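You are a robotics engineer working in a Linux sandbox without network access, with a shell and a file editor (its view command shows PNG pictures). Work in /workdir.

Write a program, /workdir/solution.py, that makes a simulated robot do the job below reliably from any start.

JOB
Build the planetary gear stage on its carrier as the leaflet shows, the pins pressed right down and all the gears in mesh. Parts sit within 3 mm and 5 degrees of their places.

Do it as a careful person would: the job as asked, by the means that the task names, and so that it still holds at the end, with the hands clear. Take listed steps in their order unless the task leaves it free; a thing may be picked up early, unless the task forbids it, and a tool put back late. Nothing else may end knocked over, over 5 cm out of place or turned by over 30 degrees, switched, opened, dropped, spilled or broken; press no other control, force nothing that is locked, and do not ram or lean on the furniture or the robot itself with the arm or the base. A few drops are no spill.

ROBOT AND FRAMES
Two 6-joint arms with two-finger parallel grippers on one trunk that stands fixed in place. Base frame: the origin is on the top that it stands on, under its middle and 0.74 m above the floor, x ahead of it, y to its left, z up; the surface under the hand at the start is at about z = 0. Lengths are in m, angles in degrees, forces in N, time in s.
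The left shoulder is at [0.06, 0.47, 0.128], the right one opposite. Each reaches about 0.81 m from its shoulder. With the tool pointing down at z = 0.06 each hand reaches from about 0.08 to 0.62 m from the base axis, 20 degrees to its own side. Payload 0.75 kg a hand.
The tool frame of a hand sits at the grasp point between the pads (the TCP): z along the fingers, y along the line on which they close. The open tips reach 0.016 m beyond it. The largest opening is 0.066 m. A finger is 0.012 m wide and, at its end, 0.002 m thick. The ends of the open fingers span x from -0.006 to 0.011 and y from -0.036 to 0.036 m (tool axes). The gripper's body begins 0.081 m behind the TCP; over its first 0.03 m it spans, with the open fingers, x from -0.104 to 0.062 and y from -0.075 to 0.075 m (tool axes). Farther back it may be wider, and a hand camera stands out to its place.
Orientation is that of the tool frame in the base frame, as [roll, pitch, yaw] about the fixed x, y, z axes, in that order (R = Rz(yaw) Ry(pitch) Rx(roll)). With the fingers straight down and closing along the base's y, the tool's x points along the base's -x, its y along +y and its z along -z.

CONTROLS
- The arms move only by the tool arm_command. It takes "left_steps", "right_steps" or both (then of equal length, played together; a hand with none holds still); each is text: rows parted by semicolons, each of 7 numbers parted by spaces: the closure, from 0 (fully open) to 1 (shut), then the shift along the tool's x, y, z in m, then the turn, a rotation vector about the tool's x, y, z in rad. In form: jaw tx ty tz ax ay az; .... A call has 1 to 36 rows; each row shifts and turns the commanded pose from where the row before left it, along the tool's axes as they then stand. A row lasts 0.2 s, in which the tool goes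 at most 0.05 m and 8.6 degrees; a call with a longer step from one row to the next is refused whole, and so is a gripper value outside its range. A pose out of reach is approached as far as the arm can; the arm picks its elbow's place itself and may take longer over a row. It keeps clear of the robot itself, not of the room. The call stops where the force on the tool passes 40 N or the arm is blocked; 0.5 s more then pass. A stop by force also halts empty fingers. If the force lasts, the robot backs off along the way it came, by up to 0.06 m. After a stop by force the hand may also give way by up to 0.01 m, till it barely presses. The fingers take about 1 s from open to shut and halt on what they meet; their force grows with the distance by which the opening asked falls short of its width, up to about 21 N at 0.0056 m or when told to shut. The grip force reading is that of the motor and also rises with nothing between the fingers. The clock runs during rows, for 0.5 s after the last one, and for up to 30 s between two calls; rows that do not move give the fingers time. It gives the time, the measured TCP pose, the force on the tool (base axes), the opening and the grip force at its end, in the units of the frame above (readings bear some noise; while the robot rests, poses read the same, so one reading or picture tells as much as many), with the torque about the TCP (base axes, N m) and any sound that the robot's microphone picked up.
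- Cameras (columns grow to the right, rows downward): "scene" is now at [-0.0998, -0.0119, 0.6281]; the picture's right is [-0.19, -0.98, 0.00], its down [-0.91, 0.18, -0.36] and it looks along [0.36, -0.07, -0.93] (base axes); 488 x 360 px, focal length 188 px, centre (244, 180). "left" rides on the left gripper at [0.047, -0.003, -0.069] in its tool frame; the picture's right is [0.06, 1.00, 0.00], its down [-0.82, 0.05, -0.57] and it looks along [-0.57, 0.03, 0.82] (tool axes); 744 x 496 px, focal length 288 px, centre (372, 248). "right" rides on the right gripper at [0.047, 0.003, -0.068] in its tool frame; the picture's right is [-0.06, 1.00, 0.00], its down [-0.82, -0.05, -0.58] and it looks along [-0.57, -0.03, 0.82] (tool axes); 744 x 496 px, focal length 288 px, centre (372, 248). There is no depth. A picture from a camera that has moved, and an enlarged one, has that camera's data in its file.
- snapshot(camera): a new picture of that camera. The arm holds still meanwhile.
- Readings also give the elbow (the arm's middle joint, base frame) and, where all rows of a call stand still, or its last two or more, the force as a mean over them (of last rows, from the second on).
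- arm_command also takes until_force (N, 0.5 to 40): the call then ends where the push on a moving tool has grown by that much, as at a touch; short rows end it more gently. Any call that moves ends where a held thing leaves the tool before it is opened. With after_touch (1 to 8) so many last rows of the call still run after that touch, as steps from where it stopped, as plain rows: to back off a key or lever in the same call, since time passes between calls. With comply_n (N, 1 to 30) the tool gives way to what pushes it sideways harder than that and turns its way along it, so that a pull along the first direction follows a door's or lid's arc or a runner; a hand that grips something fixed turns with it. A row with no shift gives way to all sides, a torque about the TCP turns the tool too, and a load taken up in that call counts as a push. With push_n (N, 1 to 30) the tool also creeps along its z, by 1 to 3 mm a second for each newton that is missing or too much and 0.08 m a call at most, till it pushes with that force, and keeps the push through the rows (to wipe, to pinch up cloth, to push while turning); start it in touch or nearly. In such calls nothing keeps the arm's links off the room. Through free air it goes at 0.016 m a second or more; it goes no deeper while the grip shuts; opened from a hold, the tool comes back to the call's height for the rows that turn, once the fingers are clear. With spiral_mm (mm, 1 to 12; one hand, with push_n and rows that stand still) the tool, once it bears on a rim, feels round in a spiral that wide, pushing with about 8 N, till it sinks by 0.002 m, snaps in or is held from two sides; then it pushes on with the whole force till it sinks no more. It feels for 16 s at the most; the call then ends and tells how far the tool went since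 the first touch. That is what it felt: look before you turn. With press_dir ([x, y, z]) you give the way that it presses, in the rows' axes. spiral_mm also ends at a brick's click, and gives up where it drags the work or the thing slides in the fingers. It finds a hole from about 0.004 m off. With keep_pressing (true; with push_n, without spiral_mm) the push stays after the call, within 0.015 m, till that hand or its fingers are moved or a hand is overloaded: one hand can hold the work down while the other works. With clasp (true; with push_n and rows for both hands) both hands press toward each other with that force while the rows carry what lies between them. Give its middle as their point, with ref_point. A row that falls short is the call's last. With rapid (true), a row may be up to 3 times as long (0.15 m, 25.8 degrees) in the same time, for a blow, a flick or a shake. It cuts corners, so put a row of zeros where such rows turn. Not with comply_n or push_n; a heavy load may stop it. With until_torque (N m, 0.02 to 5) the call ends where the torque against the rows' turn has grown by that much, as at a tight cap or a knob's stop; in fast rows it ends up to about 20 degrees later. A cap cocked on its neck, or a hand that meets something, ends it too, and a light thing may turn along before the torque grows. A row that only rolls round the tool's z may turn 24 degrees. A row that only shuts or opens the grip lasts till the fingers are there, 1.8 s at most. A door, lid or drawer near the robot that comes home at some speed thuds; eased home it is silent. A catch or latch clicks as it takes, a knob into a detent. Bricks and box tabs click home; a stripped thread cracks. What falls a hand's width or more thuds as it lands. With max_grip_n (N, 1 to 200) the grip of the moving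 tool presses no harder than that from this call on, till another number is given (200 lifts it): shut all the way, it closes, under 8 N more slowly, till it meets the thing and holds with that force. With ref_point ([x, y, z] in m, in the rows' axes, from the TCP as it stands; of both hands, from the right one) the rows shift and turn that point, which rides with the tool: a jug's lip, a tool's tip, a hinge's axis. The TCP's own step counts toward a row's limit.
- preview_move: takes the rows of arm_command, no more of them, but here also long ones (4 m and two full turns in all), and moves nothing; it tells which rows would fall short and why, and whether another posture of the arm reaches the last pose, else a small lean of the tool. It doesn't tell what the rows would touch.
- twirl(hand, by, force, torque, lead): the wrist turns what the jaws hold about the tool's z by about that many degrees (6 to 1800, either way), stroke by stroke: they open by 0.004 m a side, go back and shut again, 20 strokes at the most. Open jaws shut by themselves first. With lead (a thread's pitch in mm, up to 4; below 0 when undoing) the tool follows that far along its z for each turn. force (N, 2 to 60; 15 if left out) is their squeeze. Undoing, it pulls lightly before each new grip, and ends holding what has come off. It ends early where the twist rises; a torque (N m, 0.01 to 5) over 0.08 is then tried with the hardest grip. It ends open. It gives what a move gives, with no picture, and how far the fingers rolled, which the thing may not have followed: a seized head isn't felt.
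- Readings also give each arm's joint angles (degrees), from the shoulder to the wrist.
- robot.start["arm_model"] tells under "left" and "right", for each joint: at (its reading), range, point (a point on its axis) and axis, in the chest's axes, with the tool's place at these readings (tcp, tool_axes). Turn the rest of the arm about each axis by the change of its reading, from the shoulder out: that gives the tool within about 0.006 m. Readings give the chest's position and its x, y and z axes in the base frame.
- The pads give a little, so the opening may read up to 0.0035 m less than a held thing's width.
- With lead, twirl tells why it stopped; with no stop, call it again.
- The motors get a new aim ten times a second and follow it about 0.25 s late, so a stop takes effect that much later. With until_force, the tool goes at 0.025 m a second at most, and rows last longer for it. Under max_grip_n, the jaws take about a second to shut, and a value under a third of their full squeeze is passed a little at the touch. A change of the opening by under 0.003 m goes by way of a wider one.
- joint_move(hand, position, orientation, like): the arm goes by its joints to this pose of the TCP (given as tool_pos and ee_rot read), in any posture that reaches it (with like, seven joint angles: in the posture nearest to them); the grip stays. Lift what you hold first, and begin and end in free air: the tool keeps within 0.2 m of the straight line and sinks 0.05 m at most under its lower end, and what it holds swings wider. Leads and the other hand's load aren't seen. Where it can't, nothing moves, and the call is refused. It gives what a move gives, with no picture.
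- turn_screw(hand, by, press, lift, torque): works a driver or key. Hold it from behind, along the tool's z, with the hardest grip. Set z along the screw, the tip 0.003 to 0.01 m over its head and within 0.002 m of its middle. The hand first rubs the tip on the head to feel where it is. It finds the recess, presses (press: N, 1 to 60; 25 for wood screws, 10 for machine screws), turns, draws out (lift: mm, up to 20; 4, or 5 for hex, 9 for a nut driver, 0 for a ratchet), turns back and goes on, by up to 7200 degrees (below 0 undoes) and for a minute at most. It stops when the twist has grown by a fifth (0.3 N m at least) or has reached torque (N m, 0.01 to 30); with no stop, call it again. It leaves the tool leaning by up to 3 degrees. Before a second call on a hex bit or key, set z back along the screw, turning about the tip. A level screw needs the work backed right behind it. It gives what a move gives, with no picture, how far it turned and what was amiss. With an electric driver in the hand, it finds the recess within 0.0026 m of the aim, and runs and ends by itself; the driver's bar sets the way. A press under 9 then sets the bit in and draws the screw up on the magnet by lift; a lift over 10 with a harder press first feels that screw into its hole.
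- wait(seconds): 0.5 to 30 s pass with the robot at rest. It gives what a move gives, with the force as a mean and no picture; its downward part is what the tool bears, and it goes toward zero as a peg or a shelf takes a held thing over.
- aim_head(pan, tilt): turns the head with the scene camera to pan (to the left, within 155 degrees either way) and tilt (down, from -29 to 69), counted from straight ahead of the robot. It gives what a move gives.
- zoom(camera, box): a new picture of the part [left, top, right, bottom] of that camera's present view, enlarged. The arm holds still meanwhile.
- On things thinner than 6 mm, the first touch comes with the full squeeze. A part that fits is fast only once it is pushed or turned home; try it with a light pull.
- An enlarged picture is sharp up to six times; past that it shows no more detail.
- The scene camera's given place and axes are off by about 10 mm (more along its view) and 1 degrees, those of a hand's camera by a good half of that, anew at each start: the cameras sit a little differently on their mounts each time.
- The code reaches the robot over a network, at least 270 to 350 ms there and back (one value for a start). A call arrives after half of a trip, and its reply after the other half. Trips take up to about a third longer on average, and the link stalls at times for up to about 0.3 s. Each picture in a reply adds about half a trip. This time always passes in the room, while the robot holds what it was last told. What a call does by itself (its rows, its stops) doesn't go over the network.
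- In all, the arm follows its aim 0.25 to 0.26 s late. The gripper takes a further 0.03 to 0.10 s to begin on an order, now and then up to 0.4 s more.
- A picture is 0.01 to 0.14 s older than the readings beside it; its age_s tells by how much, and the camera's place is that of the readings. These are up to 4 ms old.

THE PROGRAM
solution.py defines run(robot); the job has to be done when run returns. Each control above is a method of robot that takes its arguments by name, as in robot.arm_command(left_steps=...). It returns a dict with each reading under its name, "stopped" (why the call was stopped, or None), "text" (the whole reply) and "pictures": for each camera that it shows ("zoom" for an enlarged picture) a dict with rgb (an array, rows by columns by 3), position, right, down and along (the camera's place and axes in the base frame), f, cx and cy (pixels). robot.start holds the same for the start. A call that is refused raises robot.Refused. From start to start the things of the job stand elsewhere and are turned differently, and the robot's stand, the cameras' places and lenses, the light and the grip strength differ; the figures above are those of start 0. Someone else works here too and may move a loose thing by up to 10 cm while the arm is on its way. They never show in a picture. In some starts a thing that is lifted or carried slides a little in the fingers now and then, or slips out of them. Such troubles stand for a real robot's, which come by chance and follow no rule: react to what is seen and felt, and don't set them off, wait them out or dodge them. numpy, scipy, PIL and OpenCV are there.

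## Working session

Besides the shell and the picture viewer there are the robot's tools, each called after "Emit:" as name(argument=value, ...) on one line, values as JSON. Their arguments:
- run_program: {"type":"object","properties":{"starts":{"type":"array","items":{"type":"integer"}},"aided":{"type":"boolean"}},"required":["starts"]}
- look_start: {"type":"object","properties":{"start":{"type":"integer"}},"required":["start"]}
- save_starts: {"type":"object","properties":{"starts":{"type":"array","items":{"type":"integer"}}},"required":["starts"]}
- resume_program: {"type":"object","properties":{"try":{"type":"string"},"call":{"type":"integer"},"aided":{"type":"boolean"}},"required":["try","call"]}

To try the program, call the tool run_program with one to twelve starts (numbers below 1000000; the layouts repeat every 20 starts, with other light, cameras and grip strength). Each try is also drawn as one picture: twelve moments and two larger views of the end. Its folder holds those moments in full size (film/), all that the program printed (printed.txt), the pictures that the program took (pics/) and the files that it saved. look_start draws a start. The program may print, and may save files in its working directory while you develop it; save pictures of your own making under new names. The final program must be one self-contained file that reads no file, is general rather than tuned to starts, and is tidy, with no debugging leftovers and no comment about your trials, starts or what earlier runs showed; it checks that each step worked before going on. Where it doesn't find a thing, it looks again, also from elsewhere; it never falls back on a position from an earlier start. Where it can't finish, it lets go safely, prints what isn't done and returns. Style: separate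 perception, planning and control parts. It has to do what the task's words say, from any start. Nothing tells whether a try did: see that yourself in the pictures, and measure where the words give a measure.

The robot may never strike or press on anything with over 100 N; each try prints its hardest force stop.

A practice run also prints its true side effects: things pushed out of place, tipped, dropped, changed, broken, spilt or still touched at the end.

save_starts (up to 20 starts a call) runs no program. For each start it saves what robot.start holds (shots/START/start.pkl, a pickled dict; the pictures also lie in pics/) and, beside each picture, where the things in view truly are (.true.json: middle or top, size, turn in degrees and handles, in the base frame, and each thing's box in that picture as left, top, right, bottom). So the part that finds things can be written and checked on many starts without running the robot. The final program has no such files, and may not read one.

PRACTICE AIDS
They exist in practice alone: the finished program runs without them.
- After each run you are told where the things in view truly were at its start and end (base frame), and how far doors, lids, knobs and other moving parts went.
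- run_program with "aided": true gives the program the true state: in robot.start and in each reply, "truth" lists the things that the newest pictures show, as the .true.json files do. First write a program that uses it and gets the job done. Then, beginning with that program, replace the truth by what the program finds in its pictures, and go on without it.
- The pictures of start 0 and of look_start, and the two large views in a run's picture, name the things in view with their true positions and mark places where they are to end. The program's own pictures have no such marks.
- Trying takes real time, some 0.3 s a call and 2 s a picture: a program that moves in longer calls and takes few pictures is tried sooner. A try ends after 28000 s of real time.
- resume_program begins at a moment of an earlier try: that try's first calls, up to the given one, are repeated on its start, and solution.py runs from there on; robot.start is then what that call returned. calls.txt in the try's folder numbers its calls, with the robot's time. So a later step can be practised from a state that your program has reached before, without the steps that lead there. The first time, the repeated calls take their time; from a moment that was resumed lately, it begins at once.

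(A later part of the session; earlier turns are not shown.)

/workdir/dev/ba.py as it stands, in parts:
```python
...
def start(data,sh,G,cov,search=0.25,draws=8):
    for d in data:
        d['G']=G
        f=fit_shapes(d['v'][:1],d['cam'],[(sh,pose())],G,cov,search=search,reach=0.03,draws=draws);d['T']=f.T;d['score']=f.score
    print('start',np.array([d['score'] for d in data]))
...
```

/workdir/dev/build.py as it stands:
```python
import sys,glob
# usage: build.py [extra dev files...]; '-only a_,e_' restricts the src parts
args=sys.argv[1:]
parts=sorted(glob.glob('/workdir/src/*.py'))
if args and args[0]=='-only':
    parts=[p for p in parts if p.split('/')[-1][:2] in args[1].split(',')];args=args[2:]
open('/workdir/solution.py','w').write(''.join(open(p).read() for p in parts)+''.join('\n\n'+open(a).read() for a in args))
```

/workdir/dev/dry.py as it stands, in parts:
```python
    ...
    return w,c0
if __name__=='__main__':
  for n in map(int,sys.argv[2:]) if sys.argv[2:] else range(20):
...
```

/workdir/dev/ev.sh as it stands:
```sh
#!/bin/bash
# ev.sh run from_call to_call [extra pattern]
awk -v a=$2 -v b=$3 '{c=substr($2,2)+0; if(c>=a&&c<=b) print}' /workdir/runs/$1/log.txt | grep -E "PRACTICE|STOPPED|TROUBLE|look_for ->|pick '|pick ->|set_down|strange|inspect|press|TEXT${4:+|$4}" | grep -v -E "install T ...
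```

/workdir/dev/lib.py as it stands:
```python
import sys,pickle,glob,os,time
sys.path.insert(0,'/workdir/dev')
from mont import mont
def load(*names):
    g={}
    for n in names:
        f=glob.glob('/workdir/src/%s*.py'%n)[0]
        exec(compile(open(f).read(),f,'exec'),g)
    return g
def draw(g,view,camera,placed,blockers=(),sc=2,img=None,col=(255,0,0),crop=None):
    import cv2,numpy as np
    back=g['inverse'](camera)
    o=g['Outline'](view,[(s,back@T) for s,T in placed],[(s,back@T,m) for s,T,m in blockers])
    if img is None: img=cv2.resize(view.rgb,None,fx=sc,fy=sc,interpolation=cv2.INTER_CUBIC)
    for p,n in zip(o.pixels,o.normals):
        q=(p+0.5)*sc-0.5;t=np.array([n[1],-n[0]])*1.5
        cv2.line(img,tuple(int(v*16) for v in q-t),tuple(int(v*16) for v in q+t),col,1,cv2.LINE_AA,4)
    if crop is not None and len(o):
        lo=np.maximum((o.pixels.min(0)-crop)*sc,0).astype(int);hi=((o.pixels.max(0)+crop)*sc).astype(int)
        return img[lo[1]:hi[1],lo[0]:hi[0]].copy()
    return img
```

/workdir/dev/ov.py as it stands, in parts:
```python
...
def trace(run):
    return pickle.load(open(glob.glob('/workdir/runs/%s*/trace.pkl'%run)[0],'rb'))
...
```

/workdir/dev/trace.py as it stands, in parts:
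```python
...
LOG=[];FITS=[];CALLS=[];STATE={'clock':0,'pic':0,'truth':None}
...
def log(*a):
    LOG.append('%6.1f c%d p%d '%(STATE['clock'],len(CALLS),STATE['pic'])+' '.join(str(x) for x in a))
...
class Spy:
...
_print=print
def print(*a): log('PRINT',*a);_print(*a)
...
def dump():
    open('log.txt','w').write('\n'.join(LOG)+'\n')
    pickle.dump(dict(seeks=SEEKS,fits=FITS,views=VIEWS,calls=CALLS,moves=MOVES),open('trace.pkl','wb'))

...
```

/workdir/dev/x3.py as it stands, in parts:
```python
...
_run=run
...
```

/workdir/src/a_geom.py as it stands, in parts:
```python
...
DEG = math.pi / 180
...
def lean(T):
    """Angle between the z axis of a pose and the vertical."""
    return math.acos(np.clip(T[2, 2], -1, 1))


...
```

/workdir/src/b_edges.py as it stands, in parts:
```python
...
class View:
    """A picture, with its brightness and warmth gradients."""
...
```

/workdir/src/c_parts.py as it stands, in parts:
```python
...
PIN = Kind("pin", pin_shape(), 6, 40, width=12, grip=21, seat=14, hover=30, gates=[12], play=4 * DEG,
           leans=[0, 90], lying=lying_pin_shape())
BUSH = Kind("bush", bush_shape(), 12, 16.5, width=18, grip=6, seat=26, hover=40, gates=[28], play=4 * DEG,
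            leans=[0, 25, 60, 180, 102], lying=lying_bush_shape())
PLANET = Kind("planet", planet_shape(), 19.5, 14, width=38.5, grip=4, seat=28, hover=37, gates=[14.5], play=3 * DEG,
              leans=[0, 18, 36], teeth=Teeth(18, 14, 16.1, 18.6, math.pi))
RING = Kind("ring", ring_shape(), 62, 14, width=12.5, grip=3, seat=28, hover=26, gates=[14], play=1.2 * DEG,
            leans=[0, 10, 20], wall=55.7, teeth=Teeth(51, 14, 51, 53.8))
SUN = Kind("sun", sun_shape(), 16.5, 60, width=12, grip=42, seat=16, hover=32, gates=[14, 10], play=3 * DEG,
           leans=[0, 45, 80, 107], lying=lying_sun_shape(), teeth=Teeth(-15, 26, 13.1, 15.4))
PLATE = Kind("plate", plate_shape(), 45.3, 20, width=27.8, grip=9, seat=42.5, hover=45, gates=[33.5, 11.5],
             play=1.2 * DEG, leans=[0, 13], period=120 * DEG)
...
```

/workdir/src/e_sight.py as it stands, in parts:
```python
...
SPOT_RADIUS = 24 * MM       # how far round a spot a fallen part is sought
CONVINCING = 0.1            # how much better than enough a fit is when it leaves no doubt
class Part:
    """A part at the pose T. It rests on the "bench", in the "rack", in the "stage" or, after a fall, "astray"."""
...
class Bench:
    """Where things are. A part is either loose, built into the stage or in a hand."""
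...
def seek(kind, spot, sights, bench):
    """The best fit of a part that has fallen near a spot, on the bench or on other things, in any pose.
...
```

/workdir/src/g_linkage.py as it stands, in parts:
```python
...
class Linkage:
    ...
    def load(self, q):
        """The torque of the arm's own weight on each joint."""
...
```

```bash
cd /workdir; cat > dev/x5.py <<'EOF'
def run(robot):
    t0=time.time();rng=np.random.default_rng(int(abs(robot.start['left_tool_pos'][0])*1e4)+5)
    STATE['plan']={int(n):round(rng.uniform(0.15,0.9),2) for n,p in ((rng.integers(6,9),0.6),(9,0.6),(10,1),(11,0.6)) if rng.random()<p}
    _print(STATE['plan'])
    try: _run(Spy(robot))
    except Exception: log(traceback.format_exc());_print(LOG[-1][-250:])
    dump();_print('real %.0f'%(time.time()-t0))
EOF
python3 dev/build.py dev/trace.py dev/x3.py dev/x5.py
```

```text
(no output)
```

Emit:
run_program(starts=[100,103,106,115,117,118], aided=true)

```text
start 100: the program ran to its end; ended at 1703 s after 653 calls; force stops 0; side effects: none; picture: runs/021_start100/film.png
truly, at the start (base frame, m): flanged bronze bush middle [0.077, 0.088, 0.008], turned -70.0 degrees; planet gear middle [0.039, -0.145, 0.007], turned -62.0 degrees; flanged bronze bush middle [0.029, 0.171, 0.008], turned -88.0 degrees; planet gear middle [0.108, -0.314, 0.007], turned -75.0 degrees; flanged bronze bush middle [-0.023, 0.223, 0.008], turned -67.0 degrees; planet gear middle [-0.022, -0.289, 0.007], turned -106.0 degrees; sun gear shaft middle [0.215, -0.389, 0.036], turned -90.0 degrees; carrier plate middle [0.176, 0.289, 0.01], turned -45.0 degrees; ring gear middle [0.248, 0.102, 0.007], turned -102.0 degrees; planet pin middle [0.215, -0.251, 0.024], turned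 -90.0 degrees; planet pin middle [0.215, -0.293, 0.024], turned -90.0 degrees; planet pin middle [0.215, -0.335, 0.024], turned -90.0 degrees; steel parts dish middle [0.495, 0.43, 0.021], turned -90.0 degrees; paint brush middle [0.515, -0.51, 0.008], turned -76.0 degrees
truly, at the end (base frame, m): planet gear middle [0.134, -0.079, 0.035], turned -63.0 degrees; flanged bronze bush middle [0.133, -0.022, 0.034], turned -73.0 degrees; planet gear middle [0.133, -0.022, 0.035], turned -45.0 degrees; flanged bronze bush middle [0.183, -0.05, 0.034], turned -33.0 degrees; planet gear middle [0.183, -0.05, 0.035], turned -142.0 degrees; sun gear shaft middle [0.15, -0.05, 0.046], turned -56.0 degrees; carrier plate middle [0.158, -0.05, 0.053], turned -89.0 degrees; ring gear middle [0.151, -0.05, 0.035], turned -54.0 degrees; planet pin middle [0.133, -0.079, 0.034], turned -62.0 degrees; planet pin middle [0.133, -0.021, 0.034], turned -64.0 degrees; planet pin middle [0.183, -0.05, 0.036], turned -61.0 degrees; steel parts dish middle [0.495, 0.43, 0.021], turned -90.0 degrees; paint brush middle [0.515, -0.51, 0.008], turned -76.0 degrees
{7: 0.44, 9: 0.46, 10: 0.82, 11: 0.55}
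Trying again: the right arm was stopped on its way.
Trying again: the planet wasn't picked up.
Trying again: the left arm was stopped on its way.
Trying again: the left arm was stopped on its way.
Trying again: the right arm was stopped on its way.
Trying again: no loose sun is found.
Trying again: no loose sun is found.
Setting the sun down on the spot: the left arm was stopped on its way.
Trying again: the sun wasn't picked up.
Trying again: the left arm was stopped on its way.
The gear stage is built.
real 3980

start 103: the program ran to its end; ended at 1817 s after 558 calls; force stops 0; side effects: none; picture: runs/021_start103/film.png
truly, at the start (base frame, m): flanged bronze bush middle [0.033, 0.095, 0.008], turned -114.0 degrees; planet gear middle [0.119, -0.218, 0.007], turned -110.0 degrees; flanged bronze bush middle [0.11, 0.072, 0.008], turned -91.0 degrees; planet gear middle [0.11, -0.303, 0.007], turned -95.0 degrees; flanged bronze bush middle [0.008, 0.162, 0.008], turned -117.0 degrees; planet gear middle [0.02, -0.299, 0.007], turned -43.0 degrees; sun gear shaft middle [0.215, -0.389, 0.036], turned -90.0 degrees; carrier plate middle [0.23, 0.341, 0.01], turned -97.0 degrees; ring gear middle [0.221, 0.113, 0.007], turned -93.0 degrees; planet pin middle [0.215, -0.251, 0.024], turned -90.0 degrees; planet pin middle [0.215, -0.293, 0.024], turned -90.0 degrees; planet pin middle [0.215, -0.335, 0.024], turned -90.0 degrees; steel parts dish middle [0.495, 0.43, 0.021], turned -90.0 degrees; gear stage leaflet middle [0.464, -0.139, 0.133], turned -99.0 degrees; paint brush middle [0.515, -0.51, 0.008], turned -76.0 degrees
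truly, at the end (base frame, m): flanged bronze bush middle [0.133, -0.079, 0.034], turned -122.0 degrees; planet gear middle [0.134, -0.021, 0.035], turned -55.0 degrees; flanged bronze bush middle [0.133, -0.021, 0.034], turned -91.0 degrees; planet gear middle [0.183, -0.05, 0.035], turned -93.0 degrees; flanged bronze bush middle [0.183, -0.05, 0.034], turned -95.0 degrees; planet gear middle [0.134, -0.079, 0.035], turned -56.0 degrees; sun gear shaft middle [0.311, -0.213, 0.014], turned 109.0 degrees; carrier plate middle [0.23, 0.341, 0.01], turned -97.0 degrees; ring gear middle [0.15, -0.049, 0.035], turned -58.0 degrees; planet pin middle [0.133, -0.079, 0.034], turned -61.0 degrees; planet pin middle [0.133, -0.021, 0.035], turned -52.0 degrees; planet pin middle [0.183, -0.05, 0.035], turned -52.0 degrees; steel parts dish middle [0.495, 0.43, 0.021], turned -90.0 degrees; paint brush middle [0.515, -0.51, 0.008], turned -76.0 degrees; gear stage leaflet middle [0.464, -0.139, 0.133], turned -99.0 degrees
{7: 0.56, 9: 0.88, 10: 0.53}
Trying again: the right arm was stopped on its way.
Trying again: the planet isn't where it was.
Trying again: the left arm was stopped on its way.
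Trying again: the right arm was stopped on its way.
Trying again: the sun wasn't picked up.
Trying again: the sun wasn't picked up.
Trying again: no loose sun is found.
Trying again: no loose sun is found.
Trying again: no loose sun is found.
Trying again: no loose sun is found.
Trying again: no loose sun is found.
Trying again: no loose sun is found.
Trying again: no loose sun is found.
Giving up: the sun couldn't be fitted.
Not fitted: sun, plate.
real 5451

start 106: the program ran to its end; ended at 1903 s after 553 calls; force stops 0; side effects: none; picture: runs/021_start106/film.png
truly, at the start (base frame, m): flanged bronze bush middle [0.052, 0.11, 0.008], turned -105.0 degrees; planet gear middle [0.019, -0.111, 0.007], turned -72.0 degrees; flanged bronze bush middle [-0.007, 0.098, 0.008], turned -121.0 degrees; planet gear middle [0.075, -0.203, 0.007], turned -118.0 degrees; flanged bronze bush middle [-0.029, 0.256, 0.008], turned -95.0 degrees; planet gear middle [-0.028, -0.265, 0.007], turned -42.0 degrees; sun gear shaft middle [0.215, -0.389, 0.036], turned -90.0 degrees; carrier plate middle [0.207, 0.299, 0.01], turned -59.0 degrees; ring gear middle [0.203, 0.105, 0.007], turned -57.0 degrees; planet pin middle [0.215, -0.251, 0.024], turned -90.0 degrees; planet pin middle [0.215, -0.293, 0.024], turned -90.0 degrees; planet pin middle [0.215, -0.335, 0.024], turned -90.0 degrees; steel parts dish middle [0.495, 0.43, 0.021], turned -90.0 degrees; paint brush middle [0.515, -0.51, 0.008], turned -76.0 degrees
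truly, at the end (base frame, m): flanged bronze bush middle [0.133, -0.021, 0.034], turned -105.0 degrees; planet gear middle [0.133, -0.079, 0.035], turned -70.0 degrees; flanged bronze bush middle [0.133, -0.079, 0.034], turned -161.0 degrees; planet gear middle [0.133, -0.021, 0.035], turned -129.0 degrees; flanged bronze bush middle [0.183, -0.05, 0.034], turned -58.0 degrees; planet gear middle [0.183, -0.05, 0.035], turned -87.0 degrees; sun gear shaft middle [0.147, -0.051, 0.054], turned -40.0 degrees; carrier plate middle [0.207, 0.299, 0.01], turned -59.0 degrees; ring gear middle [0.15, -0.05, 0.035], turned 8.0 degrees; planet pin middle [0.133, -0.079, 0.034], turned -66.0 degrees; planet pin middle [0.133, -0.021, 0.034], turned -61.0 degrees; planet pin middle [0.183, -0.05, 0.034], turned -60.0 degrees; steel parts dish middle [0.495, 0.43, 0.021], turned -90.0 degrees; paint brush middle [0.515, -0.51, 0.008], turned -76.0 degrees
{9: 0.83, 10: 0.89, 11: 0.76}
Trying again: the left arm was stopped on its way.
Trying again: the right arm was stopped on its way.
Trying again: no loose sun is found.
Trying again: no loose sun is found.
Trying again: no loose sun is found.
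Trying again: no loose sun is found.
Trying again: no loose sun is found.
Trying again: no loose sun is found.
Trying again: no loose sun is found.
Trying again: no loose sun is found.
Trying again: no loose sun is found.
Giving up: the sun couldn't be fitted.
Not fitted: sun, plate.
real 6033

start 115: the program ran to its end; ended at 1114 s after 429 calls; force stops 0; side effects: none; picture: runs/021_start115/film.png
truly, at the start (base frame, m): flanged bronze bush middle [0.05, 0.101, 0.008], turned -110.0 degrees; planet gear middle [0.092, -0.146, 0.007], turned -66.0 degrees; flanged bronze bush middle [0.106, 0.218, 0.008], turned -83.0 degrees; planet gear middle [0.11, -0.24, 0.007], turned -71.0 degrees; flanged bronze bush middle [-0.02, 0.24, 0.008], turned -114.0 degrees; planet gear middle [-0.023, -0.314, 0.007], turned -106.0 degrees; sun gear shaft middle [0.215, -0.339, 0.036], turned -90.0 degrees; carrier plate middle [0.186, 0.337, 0.01], turned -70.0 degrees; ring gear middle [0.247, 0.168, 0.007], turned -93.0 degrees; planet pin middle [0.215, -0.201, 0.024], turned -90.0 degrees; planet pin middle [0.215, -0.243, 0.024], turned -90.0 degrees; planet pin middle [0.215, -0.285, 0.024], turned -90.0 degrees; steel parts dish middle [0.495, 0.48, 0.021], turned -90.0 degrees; paint brush middle [0.515, -0.46, 0.008], turned -76.0 degrees; gear stage leaflet middle [0.464, -0.054, 0.133], turned -93.0 degrees
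truly, at the end (base frame, m): planet gear middle [0.134, -0.028, 0.035], turned -84.0 degrees; planet gear middle [0.134, 0.029, 0.035], turned -45.0 degrees; planet gear middle [0.183, 0.0, 0.035], turned -145.0 degrees; sun gear shaft middle [0.15, 0.0, 0.046], turned 89.0 degrees; carrier plate middle [0.158, 0.0, 0.053], turned -90.0 degrees; ring gear middle [0.15, 0.0, 0.035], turned -168.0 degrees; planet pin middle [0.133, -0.029, 0.034], turned -69.0 degrees; planet pin middle [0.133, 0.029, 0.034], turned -66.0 degrees; planet pin middle [0.183, 0.0, 0.034], turned -63.0 degrees; steel parts dish middle [0.495, 0.48, 0.021], turned -90.0 degrees; paint brush middle [0.515, -0.46, 0.008], turned -76.0 degrees
{9: 0.86, 10: 0.32}
Trying again: the left arm was stopped on its way.
Trying again: the right arm was stopped on its way.
The gear stage is built.
real 1335

start 117: the program ran to its end; ended at 2080 s after 617 calls; force stops 0; side effects: none; picture: runs/021_start117/film.png
truly, at the start (base frame, m): flanged bronze bush middle [0.098, 0.135, 0.008], turned -112.0 degrees; planet gear middle [0.18, -0.157, 0.007], turned -102.0 degrees; flanged bronze bush middle [0.149, 0.249, 0.008], turned -54.0 degrees; planet gear middle [0.046, -0.249, 0.007], turned -107.0 degrees; flanged bronze bush middle [0.082, 0.3, 0.008], turned -72.0 degrees; planet gear middle [0.143, -0.256, 0.007], turned -108.0 degrees; sun gear shaft middle [0.215, -0.389, 0.036], turned -90.0 degrees; carrier plate middle [0.271, 0.308, 0.01], turned -32.0 degrees; ring gear middle [0.218, 0.122, 0.007], turned -98.0 degrees; planet pin middle [0.215, -0.251, 0.024], turned -90.0 degrees; planet pin middle [0.215, -0.293, 0.024], turned -90.0 degrees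; planet pin middle [0.215, -0.335, 0.024], turned -90.0 degrees; steel parts dish middle [0.495, 0.43, 0.021], turned -90.0 degrees; gear stage leaflet middle [0.455, -0.012, 0.133], turned -105.0 degrees
truly, at the end (base frame, m): flanged bronze bush middle [0.133, -0.078, 0.034], turned -152.0 degrees; planet gear middle [0.134, -0.079, 0.035], turned -72.0 degrees; flanged bronze bush middle [0.133, -0.021, 0.034], turned -72.0 degrees; planet gear middle [0.183, -0.049, 0.035], turned -130.0 degrees; flanged bronze bush middle [0.183, -0.05, 0.034], turned -64.0 degrees; planet gear middle [0.133, -0.021, 0.035], turned -109.0 degrees; sun gear shaft middle [0.15, -0.05, 0.046], turned -22.0 degrees; carrier plate middle [0.177, -0.029, 0.065], turned -82.0 degrees; ring gear middle [0.15, -0.049, 0.035], turned -70.0 degrees; planet pin middle [0.133, -0.078, 0.034], turned -68.0 degrees; planet pin middle [0.133, -0.021, 0.034], turned -60.0 degrees; planet pin middle [0.183, -0.05, 0.035], turned -60.0 degrees; steel parts dish middle [0.495, 0.43, 0.021], turned -90.0 degrees; paint brush middle [0.515, -0.51, 0.008], turned -76.0 degrees
{8: 0.75, 9: 0.38, 10: 0.88, 11: 0.89}
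Trying again: the right arm was stopped on its way.
Trying again: the left arm was stopped on its way.
Trying again: the right arm was stopped on its way.
Trying again: no loose sun is found.
Trying again: the left arm was stopped on its way.
Trying again: no loose plate is found.
Trying again: no loose plate is found.
Trying again: no loose plate is found.
Trying again: no loose plate is found.
Trying again: no loose plate is found.
Trying again: no loose plate is found.
Trying again: no loose plate is found.
Trying again: no loose plate is found.
Trying again: no loose plate is found.
Giving up: the plate couldn't be fitted.
Not fitted: plate.
real 5527

start 118: the program ran to its end; ended at 1764 s after 514 calls; force stops 0; side effects: none; picture: runs/021_start118/film.png
truly, at the start (base frame, m): flanged bronze bush middle [0.116, 0.098, 0.008], turned -62.0 degrees; planet gear middle [0.041, -0.223, 0.007], turned -79.0 degrees; flanged bronze bush middle [0.151, 0.25, 0.008], turned -75.0 degrees; planet gear middle [0.086, -0.29, 0.007], turned -121.0 degrees; flanged bronze bush middle [0.038, 0.145, 0.008], turned -64.0 degrees; planet gear middle [0.154, -0.34, 0.007], turned -69.0 degrees; sun gear shaft middle [0.215, -0.389, 0.036], turned -90.0 degrees; carrier plate middle [0.295, 0.271, 0.01], turned -98.0 degrees; ring gear middle [0.244, 0.105, 0.007], turned -74.0 degrees; planet pin middle [0.215, -0.251, 0.024], turned -90.0 degrees; planet pin middle [0.215, -0.293, 0.024], turned -90.0 degrees; planet pin middle [0.215, -0.335, 0.024], turned -90.0 degrees; steel parts dish middle [0.495, 0.43, 0.021], turned -90.0 degrees; paint brush middle [0.515, -0.51, 0.008], turned -76.0 degrees; gear stage leaflet middle [0.476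, -0.069, 0.133], turned -81.0 degrees
truly, at the end (base frame, m): flanged bronze bush middle [0.133, -0.079, 0.034], turned -124.0 degrees; planet gear middle [0.133, -0.021, 0.035], turned -88.0 degrees; flanged bronze bush middle [0.183, -0.05, 0.034], turned -82.0 degrees; planet gear middle [0.183, -0.05, 0.035], turned -123.0 degrees; flanged bronze bush middle [0.133, -0.021, 0.034], turned -66.0 degrees; planet gear middle [0.133, -0.078, 0.035], turned -27.0 degrees; sun gear shaft middle [0.145, -0.045, 0.052], turned -16.0 degrees; carrier plate middle [0.295, 0.271, 0.01], turned -98.0 degrees; ring gear middle [0.15, -0.049, 0.035], turned -55.0 degrees; planet pin middle [0.133, -0.079, 0.034], turned -60.0 degrees; planet pin middle [0.133, -0.021, 0.034], turned -61.0 degrees; planet pin middle [0.183, -0.05, 0.034], turned -60.0 degrees; steel parts dish middle [0.495, 0.43, 0.021], turned -90.0 degrees; paint brush middle [0.515, -0.51, 0.008], turned -76.0 degrees
{8: 0.75, 9: 0.38, 10: 0.88, 11: 0.89}
Trying again: the right arm was stopped on its way.
Trying again: the left arm was stopped on its way.
Trying again: the right arm was stopped on its way.
Trying again: no loose sun is found.
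Trying again: no loose sun is found.
Trying again: no loose sun is found.
Trying again: no loose sun is found.
Trying again: no loose sun is found.
Trying again: no loose sun is found.
Trying again: no loose sun is found.
Trying again: no loose sun is found.
Trying again: no loose sun is found.
Giving up: the sun couldn't be fitted.
Not fitted: sun, plate.
real 5910
```

```bash
cd /workdir; for r in 021_start106 021_start118; do echo == $r; grep -n "PRACTICE DROP sun" runs/$r/log.txt | cut -c1-60; c=$(grep "PRACTICE DROP sun" runs/$r/log.txt | awk '{print substr($2,2)}'); W=210 dev/ev.sh $r $c $((c+60)); done
```

```text
== 021_start106
835: 857.0 c348 p95 PRACTICE DROP sun 0.89
c348 p95 pick -> [ 0.3 0. 0.22 0.23 0.31 -0.08]
c348 p95 PRACTICE DROP sun 0.89
c349 p95 STOPPED practice drop: the held thing left the tool
c349 p95 travel TROUBLE the right arm was stopped on its way
c363 p102 strange_spots -> [[-0.067, -0.043]]
c369 p104 look_for -> '-0.17', [-39.2 , -9.53, 32.92], 'lean 4', []
c374 p106 look_for -> '-0.09', [178.04, -79.78, 52.47], 'lean 101', []
c379 p108 look_for -> '-0.05', [184.8 , -79.47, 57.82], 'lean 103', []
c389 p115 strange_spots -> []
c394 p117 look_for -> '-0.06', [117.98, -19.83, 58.02], 'lean 103', ['bush', [0.133, -0.021, 0.034], 0, [0.026, 0.043], 'planet gear', [0.133, -0.021, 0.035], 0, [0.028, 0.042], 'pin', [0.133, -0.021, 0.034], 1
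c399 p119 look_for -> '-0.04', [136.02, -40.32, 56.14], 'lean 102', ['bush', [0.133, -0.021, 0.034], 0, [0.026, 0.043], 'planet gear', [0.133, -0.021, 0.035], 0, [0.028, 0.042], 'sun gear shaft', [0.147, -0.051
== 021_start118
697: 713.5 c317 p88 PRACTICE DROP sun 0.88
c317 p88 pick -> [0.47 0. 0.52 0.06 0.09 0.19]
c317 p88 PRACTICE DROP sun 0.88
c318 p88 STOPPED practice drop: the held thing left the tool
c318 p88 travel TROUBLE the right arm was stopped on its way
c332 p95 strange_spots -> [[0.06, -0.032]]
c337 p97 look_for -> '-0.15', [ 77.15, -42.62, 32.39], 'lean 78', []
c342 p99 look_for -> '-0.09', [168.32, -40.23, 61.4 ], 'lean 42', ['bush', [0.183, -0.05, 0.034], 0, [0.026, 0.043], 'planet gear', [0.183, -0.05, 0.035], 0, [0.028, 0.042], 'sun gear shaft', [0.145, -0.045, 0.
c347 p101 look_for -> '-0.05', [183.71, -81.68, 59.63], 'lean 104', []
c357 p108 strange_spots -> []
c362 p110 look_for -> '-0.08', [109.72, -67.3 , 53.97], 'lean 104', []
c367 p112 look_for -> '-0.03', [172.02, -81.86, 61.44], 'lean 101', []
c377 p119 strange_spots -> []
```

```bash
cd /workdir; r=021_start103; c=$(grep "PRACTICE DROP sun" runs/$r/log.txt | awk '{print substr($2,2)}'); W=210 dev/ev.sh $r $c $((c+130)); r=021_start117; echo; c=$(grep "PRACTICE DROP plate" runs/$r/log.txt | awk '{print substr($2,2)}'); W=260 dev/ev.sh $r $c $((c+40))
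```

```text
c353 p99 pick -> [ 0.51 0. -0.57 -0.04 -0.08 0.3 ]
c353 p99 PRACTICE DROP sun 0.53
c354 p99 STOPPED practice drop: the held thing left the tool
c354 p99 TEXT ['heard: thud']
c354 p99 travel TROUBLE the right arm was stopped on its way
c368 p106 strange_spots -> [[0.301, -0.215]]
c373 p108 look_for -> '0.24', [ 295.12, -214.63, 17.21], 'lean 107', ['sun gear shaft', [0.296, -0.215, 0.014], 107, [-0.016, 0.045]]
c381 p110 STOPPED stopped in row 1 right hand: the held thing left the tool; the commanded pose is now the measured one
c381 p110 TEXT ['stopped in row 1 right hand: the held thing left the tool; the commanded pose is now the measured one']
c384 p110 pick TROUBLE the sun wasn't picked up
c394 p117 strange_spots -> [[0.303, -0.203]]
c399 p119 look_for -> '0.19', [ 296.73, -203.25, 17.46], 'lean 108', ['sun gear shaft', [0.298, -0.203, 0.014], 107, [-0.015, 0.043]]
c409 p121 pick TROUBLE the sun wasn't picked up
c419 p128 strange_spots -> []
c424 p130 look_for -> '-0.13', [ 301.68, -251.61, 73.89], 'lean 43', []
c429 p132 look_for -> '-0.04', [ 89.82, -44.23, 61.11], 'lean 103', []
c439 p139 strange_spots -> []
c445 p141 look_for -> '-0.16', [ 299.37, -242.39, 69.9 ], 'lean 76', []
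c450 p143 look_for -> '-0.08', [167.75, -29.55, 70.67], 'lean 46', []
c460 p150 strange_spots -> []
c466 p152 look_for -> '-0.08', [ 225.37, -250.68, 26.73], 'lean 105', []
c472 p154 look_for -> '-0.05', [197.12, -43.88, 57.13], 'lean 99', ['planet gear', [0.183, -0.05, 0.035], 0, [0.028, 0.042], 'bush', [0.183, -0.05, 0.034], 0, [0.026, 0.043], 'pin', [0.183, -0.05, 0.035], 1, [0
c482 p161 strange_spots -> []

c426 p124 pick -> [ 0.49 0. 0.48 -0.04 -0.11 -0.25]
c426 p124 PRACTICE DROP plate 0.89
c428 p124 STOPPED practice drop: the held thing left the tool
c428 p124 travel TROUBLE the left arm was stopped on its way
c442 p131 strange_spots -> []
c447 p133 look_for -> '-0.08', [112.89, -47.19, 40.29], 'lean 14', []
c452 p135 look_for -> '-0.10', [177.46, -78.06, 41.46], 'lean 17', []
c462 p142 strange_spots -> []
```

```bash
cd /workdir; cat dev/mont.py | head -30; sed -n 1,40p dev/q17.py; python3 - <<'EOF'
import pickle,cv2,numpy as np
ims=[]
for r,name in (('021_start106','sun'),('021_start118','sun'),('021_start117','plate'),('021_start103','sun')):
    t=pickle.load(open(f'runs/{r}/trace.pkl','rb'))
    ss=[s for s in t['seeks'] if s['kind']==name]
    s=ss[-2] if r!='021_start103' else ss[2]
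    print(r,[(x['name'],x['centre'],x.get('tilt'),x.get('foot_top_z')) for x in s['truth'] if name in x['name']], s['spot'])
    row=[cv2.resize(cv2.imdecode(t['views'][n]['rgb'],1)[...,::-1],(600,400),interpolation=cv2.INTER_AREA) for n,_ in s['cams']]
    ims.append(np.hstack(row))
cv2.imwrite('/tmp/m.png',np.vstack(ims))
EOF
```

```text
from PIL import Image, ImageDraw
import numpy as np
def mont(ims,out='/workdir/pics/m.png',cols=2,sc=1.0,labels=None):
    ims=[Image.fromarray(i) if isinstance(i,np.ndarray) else (Image.open(i) if isinstance(i,str) else i) for i in ims]
    w=int(max(i.width for i in ims)*sc);h=int(max(i.height for i in ims)*sc)
    M=Image.new('RGB',(w*cols,h*((len(ims)+cols-1)//cols)))
    for k,im in enumerate(ims):
        if sc!=1: im=im.resize((int(im.width*sc),int(im.height*sc)),Image.LANCZOS)
        im=im.convert('RGB')
        if labels: ImageDraw.Draw(im).text((4,4),str(labels[k]),fill='red')
        M.paste(im,((k%cols)*w,(k//cols)*h))
    M.save(out)
# re-runs the recorded looks of run 018 with the present seek
from lib import *
import numpy as np,cv2,re
g=load('a_','b_','c_','d_','e_','f_','g_','h_','i_','j_');globals().update(g)
np.set_printoptions(precision=2,suppress=True,linewidth=220)
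K={k.name:k for k in(PIN,BUSH,PLANET,RING,SUN,PLATE)}
def view(t,n):
    p=dict(t['views'][n]);p['rgb']=cv2.imdecode(p['rgb'],1);return View(p)
for item in sys.argv[1:]:
    r,ks=item.split(':');r='018_start'+r;t=pickle.load(open(f'/workdir/runs/{r}/trace.pkl','rb'));log=open(f'/workdir/runs/{r}/log.txt').read().split('\n')
    ck={int(l.split()[-1]):int(l.split()[4]) for l in log if 'CKPT' in l}
    L=[l for l in log if 'look_for ->' in l]
    for k in map(int,ks.split(',')):
        s=t['seeks'][k];c=int(L[k].split()[1][1:]);n=max(x for c0,x in ck.items() if c0<=c)
        st=pickle.load(open(f'/workdir/runs/{r}/ckpt{n}.pkl','rb'));b=Bench();b.fixture,b.rack=st['fixture'],st['rack'];kind=K[s['kind']]
        b.loose=[Part(K[p[0]],p[1],p[2]) for p in st['loose'] if p[0]!=s['kind']];b.built=[Part(K[p[0]],p[1],p[2]) for p in st['built']]
        h=t['calls'][c-1][1]['camera'];w=st['workers'][h=='right']
        Lk=Linkage(np.array(st['start']['arm_model'][h]['point'][1])+st['start']['chest position']);cal=Calibration(Lk);cal.__dict__.update(w['cal'])
        S=[]
        if len(w['cal']['sightings'])<3:
            x=[l for l in log if 'calibrate ->' in l][-1].split('->')[1].replace('array','');x=eval(x);cal.values=np.r_[np.array(x[0])*DEG,np.array(x[1])*MM,np.array(x[2])*DEG]
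            f=[f for f in t['fits'] if not isinstance(f['members'][0][0],str) and f['camera'][2,3]<0 and f['score']>0.75][-1];w['arm']['mount']=inverse(f['T'])@f['camera']
        for v in(s['view']-1,s['view']):
            V=view(t,v);S.append((V,cal.hand(Lk.joints(V.reported@inverse(w['arm']['reported_mount'])))@w['arm']['mount']))
        t0=time.time();out=[]
        for step in sorted(itertools.product((-1,0,1),(-1,0,1),[0]),key=np.linalg.norm):
            f=seek(kind,s['spot']+1.8*SPOT_RADIUS*np.array(step),S,b)
            if f.T is not None: out.append((round(float(f.score),2),((f.T@kind.middle)[:3,3]*1e3).round().astype(int).tolist(),round(lean(f.T)/DEG)))
        T=[(np.array(x['centre'])*1e3).round().astype(int).tolist()+[x.get('tilt')] for x in t['calls'][c-1][2].get('truth',[]) if s['kind'] in x['name'].replace('planet pin','pin') and np.linalg.norm(np.array(x['centre'][:2])-s['spot'][:2])<0.08]
        print(r[4:],k,s['kind'],sorted(out,reverse=True)[:3],'TRUE',T,'%.0fs'%(time.time()-t0),flush=True)
021_start106 [('sun gear shaft', [0.147, -0.051, 0.054], 29, [0.016, 0.091])] [ 0.14675382 -0.05158173  0.        ]
021_start118 [('sun gear shaft', [0.145, -0.045, 0.052], 39, [0.016, 0.087])] [ 0.1500342  -0.04793194  0.        ]
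021_start117 [('carrier plate', [0.177, -0.029, 0.065], 45, [0.021, 0.109])] [ 0.15432278 -0.05153233  0.        ]
021_start103 [('sun gear shaft', [0.311, -0.213, 0.014], 107, [-0.017, 0.046])] [ 0.29166918 -0.2082595   0.        ]
```

View /tmp/m.png

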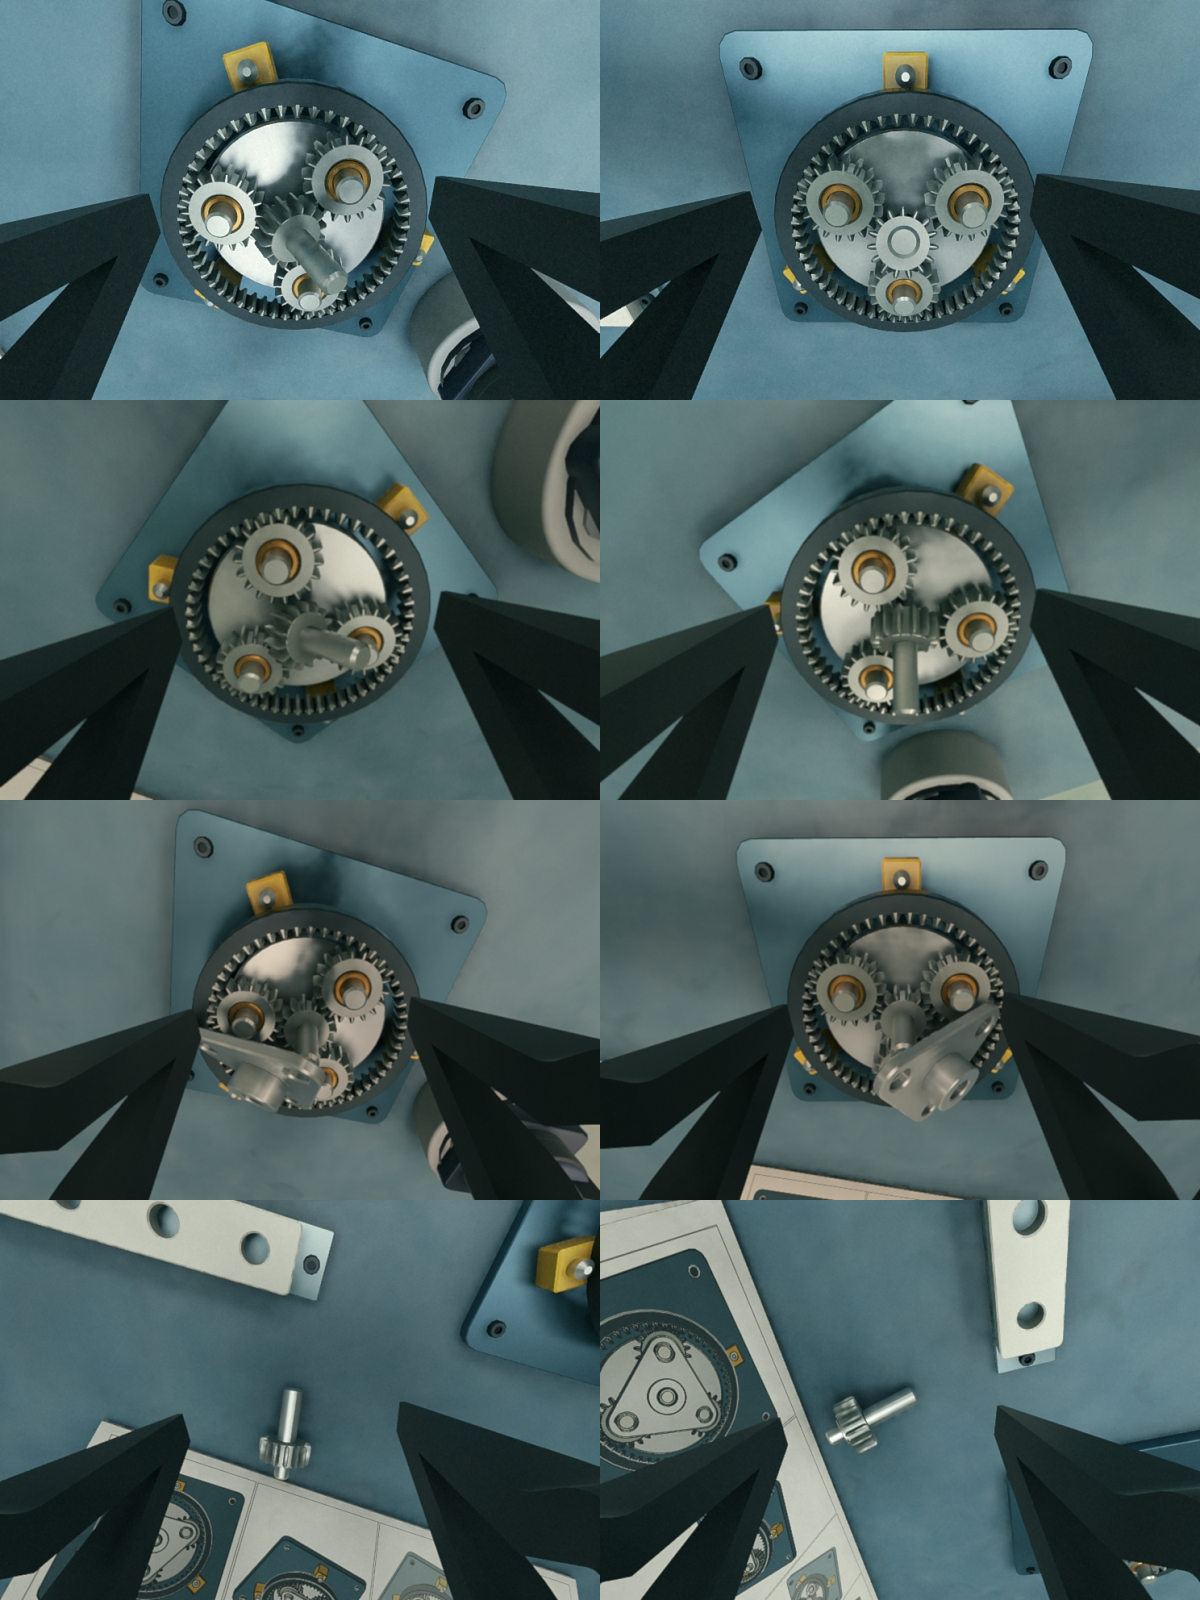

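```bash
cd /workdir/dev; cat lib.py | head -20; cat > q18.py <<'EOF'
# re-runs recorded looks (runs 019+) with the present seek: q18.py run:k,k ...
from lib import *
import numpy as np,cv2,re
g=load('a_','b_','c_','d_','e_','f_','g_','h_','i_','j_');globals().update(g)
np.set_printoptions(precision=2,suppress=True,linewidth=220)
K={k.name:k for k in(PIN,BUSH,PLANET,RING,SUN,PLATE)}
def view(t,n):
    p=dict(t['views'][n]);p['rgb']=cv2.imdecode(p['rgb'],1);return View(p)
def case(t,k):
    s=t['seeks'][k];b=Bench();b.fixture,b.rack,card,loose,built=s['bench'];b.card.__dict__.update(card)
    b.loose=[Part(K[p[0]],p[1],p[2]) for p in loose];b.built=[Part(K[p[0]],p[1],p[2]) for p in built]
    T=[(np.array(x['centre'])*1e3).round().astype(int).tolist()+[x.get('tilt')] for x in s['truth'] if s['kind'] in x['name'].replace('planet pin','pin') and np.linalg.norm(np.array(x['centre'][:2])-s['spot'][:2])<0.08]
    return K[s['kind']],s['spot'],[(view(t,n),c) for n,c in s['cams']],b,T,s
if __name__=='__main__':
  for item in sys.argv[1:]:
    r,ks=item.split(':');t=pickle.load(open(f'/workdir/runs/{r}/trace.pkl','rb'))
    if ks=='?':
        for k,s in enumerate(t['seeks']):
            T=[(np.array(x['centre'])*1e3).round().astype(int).tolist()+[x.get('tilt')] for x in s['truth'] if s['kind'] in x['name'].replace('planet pin','pin') and np.linalg.norm(np.array(x['centre'][:2])-s['spot'][:2])<0.08]
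            print(r[4:],k,s['kind'],(s['spot'][:2]*1e3).round(),'w' if s['wide'] else '','%.2f'%s['score'],T if s['kind'] in('sun','plate','ring') else '')
        continue
    for k in map(int,ks.split(',')):
        kind,spot,S,b,T,s=case(t,k);t0=time.time();out=[]
        for step in sorted(itertools.product((-1,0,1),(-1,0,1),[0]),key=np.linalg.norm)[:9 if s['wide'] else 1]:
            f=seek(kind,spot+1.8*SPOT_RADIUS*np.array(step),S,b)
            if f.T is not None: out.append((round(float(f.score),2),((f.T@kind.middle)[:3,3]*1e3).round().astype(int).tolist(),round(lean(f.T)/DEG)))
            if f.score>CONVINCING: break
        print(r[4:],k,s['kind'],'was %.2f'%s['score'],sorted(out,reverse=True)[:2],'TRUE',T,'%.0fs'%(time.time()-t0),flush=True)
EOF
python3 q18.py 021_start100:? 021_start117:? 021_start115:? | head -50;  python3 q18.py 021_start103:? | head -8;  python3 q18.py 021_start106:? | head -6; python3 q18.py 021_start118:? | head -8
```

```text
import sys,pickle,glob,os,time
sys.path.insert(0,'/workdir/dev')
from mont import mont
def load(*names):
    g={}
    for n in names:
        f=glob.glob('/workdir/src/%s*.py'%n)[0]
        exec(compile(open(f).read(),f,'exec'),g)
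    return g
def draw(g,view,camera,placed,blockers=(),sc=2,img=None,col=(255,0,0),crop=None):
    import cv2,numpy as np
    back=g['inverse'](camera)
    o=g['Outline'](view,[(s,back@T) for s,T in placed],[(s,back@T,m) for s,T,m in blockers])
    if img is None: img=cv2.resize(view.rgb,None,fx=sc,fy=sc,interpolation=cv2.INTER_CUBIC)
    for p,n in zip(o.pixels,o.normals):
        q=(p+0.5)*sc-0.5;t=np.array([n[1],-n[0]])*1.5
        cv2.line(img,tuple(int(v*16) for v in q-t),tuple(int(v*16) for v in q+t),col,1,cv2.LINE_AA,4)
    if crop is not None and len(o):
        lo=np.maximum((o.pixels.min(0)-crop)*sc,0).astype(int);hi=((o.pixels.max(0)+crop)*sc).astype(int)
        return img[lo[1]:hi[1],lo[0]:hi[0]].copy()
start100 0 ring [281.  49.]  -0.32 [[232, 68, 13, 5]]
start100 1 ring [236. 119.]  -0.25 [[232, 68, 13, 5]]
start100 2 ring [209. 114.]  -0.23 [[232, 68, 13, 5]]
start100 3 ring [219. 118.]  -0.19 [[232, 68, 13, 5]]
start100 4 ring [204.  15.] w 0.19 [[232, 68, 13, 5]]
start100 5 ring [283.  47.]  -0.33 [[235, 68, 13, 5]]
start100 6 ring [226. 119.]  -0.23 [[235, 68, 13, 5]]
start100 7 ring [265. 110.]  -0.22 [[235, 68, 13, 5]]
start100 8 ring [250. 118.]  -0.27 [[235, 68, 13, 5]]
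start100 9 ring [232.  64.] w 0.12 [[235, 68, 13, 5]]
start100 10 sun [150. -46.] w -0.03 [[165, -84, 53, 32]]
start100 11 sun [149. -50.] w -0.03 [[165, -84, 53, 32]]
start100 12 sun [150. -46.] w -0.06 [[165, -84, 53, 32]]
start100 13 sun [149. -50.] w -0.03 [[165, -84, 53, 32]]
start100 14 sun [150. -46.] w -0.09 [[165, -84, 53, 32]]
start100 15 sun [149. -50.] w 0.01 [[165, -84, 53, 32]]
start100 16 sun [181. -58.] w 0.22 [[164, -84, 53, 32]]
start117 0 planet [199. -88.]  0.23 
start117 1 sun [148. -48.] w -0.08 [[154, -57, 60, 0]]
start117 2 sun [150. -50.] w -0.08 [[154, -57, 60, 0]]
start117 3 sun [148. -48.] w 0.13 [[154, -57, 60, 0]]
start117 4 plate [154. -52.] w -0.08 [[177, -29, 65, 45]]
start117 5 plate [150. -50.] w -0.10 [[177, -29, 65, 45]]
start117 6 plate [154. -52.] w -0.08 [[177, -29, 65, 45]]
start117 7 plate [150. -50.] w -0.09 [[177, -29, 65, 45]]
start117 8 plate [154. -52.] w -0.10 [[177, -29, 65, 45]]
start117 9 plate [150. -50.] w -0.09 [[177, -29, 65, 45]]
start117 10 plate [154. -52.] w -0.09 [[177, -29, 65, 45]]
start117 11 plate [150. -50.] w -0.10 [[177, -29, 65, 45]]
start117 12 plate [154. -52.] w -0.09 [[177, -29, 65, 45]]
start117 13 plate [150. -50.] w -0.09 [[177, -29, 65, 45]]
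start117 14 plate [154. -52.] w -0.11 [[177, -29, 65, 45]]
start117 15 plate [150. -50.] w -0.10 [[177, -29, 65, 45]]
start117 16 plate [154. -52.] w -0.09 [[177, -29, 65, 45]]
start117 17 plate [150. -50.] w -0.10 [[177, -29, 65, 45]]
start117 18 plate [154. -52.] w -0.09 [[177, -29, 65, 45]]
start117 19 plate [150. -50.] w -0.07 [[177, -29, 65, 45]]
start117 20 plate [154. -52.] w -0.10 [[177, -29, 65, 45]]
start117 21 plate [150. -50.] w -0.09 [[177, -29, 65, 45]]
start115 0 ring [205.  33.]  -0.25 [[150, 0, 35, 0]]
start115 1 ring [205. -32.]  -0.21 [[150, 0, 35, 0]]
start115 2 ring [157. -55.]  -0.18 [[150, 0, 35, 0]]
start115 3 ring [159.  56.]  -0.24 [[150, 0, 35, 0]]
start115 4 ring [150.  -0.] w 0.13 [[150, 0, 35, 0]]
start115 5 sun [ 333. -286.]  0.21 [[334, -284, 14, 107]]
start103 0 ring [216. -51.]  -0.21 [[155, -44, 47, 3]]
start103 1 ring [156.   7.]  -0.18 [[155, -44, 47, 3]]
start103 2 ring [150. -52.] w 0.12 [[155, -44, 47, 3]]
start103 3 sun [ 301. -215.]  0.24 [[296, -215, 14, 107]]
start103 4 sun [ 303. -203.]  0.19 [[298, -203, 14, 107]]
start103 5 sun [ 292. -208.] w -0.13 [[311, -213, 14, 107]]
start103 6 sun [150. -51.] w -0.04 []
start103 7 sun [ 292. -208.] w -0.16 [[311, -213, 14, 107]]
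start106 0 ring [216. -72.]  -0.24 [[154, -44, 47, 3]]
start106 1 ring [214. -17.]  -0.26 [[154, -44, 47, 3]]
start106 2 ring [156.   8.]  -0.16 [[154, -44, 47, 3]]
start106 3 ring [148. -55.] w -0.09 [[154, -44, 47, 3]]
start106 4 ring [150. -50.] w 0.17 [[154, -44, 47, 3]]
start106 5 sun [-67. -43.]  -0.17 []
start118 0 planet [ 163. -127.]  0.35 
start118 1 sun [ 60. -32.]  -0.15 []
start118 2 sun [150. -48.] w -0.09 [[145, -45, 52, 39]]
start118 3 sun [150. -52.] w -0.05 [[145, -45, 52, 39]]
start118 4 sun [150. -48.] w -0.08 [[145, -45, 52, 39]]
start118 5 sun [150. -52.] w -0.03 [[145, -45, 52, 39]]
start118 6 sun [150. -48.] w -0.03 [[145, -45, 52, 39]]
start118 7 sun [150. -52.] w -0.09 [[145, -45, 52, 39]]
```

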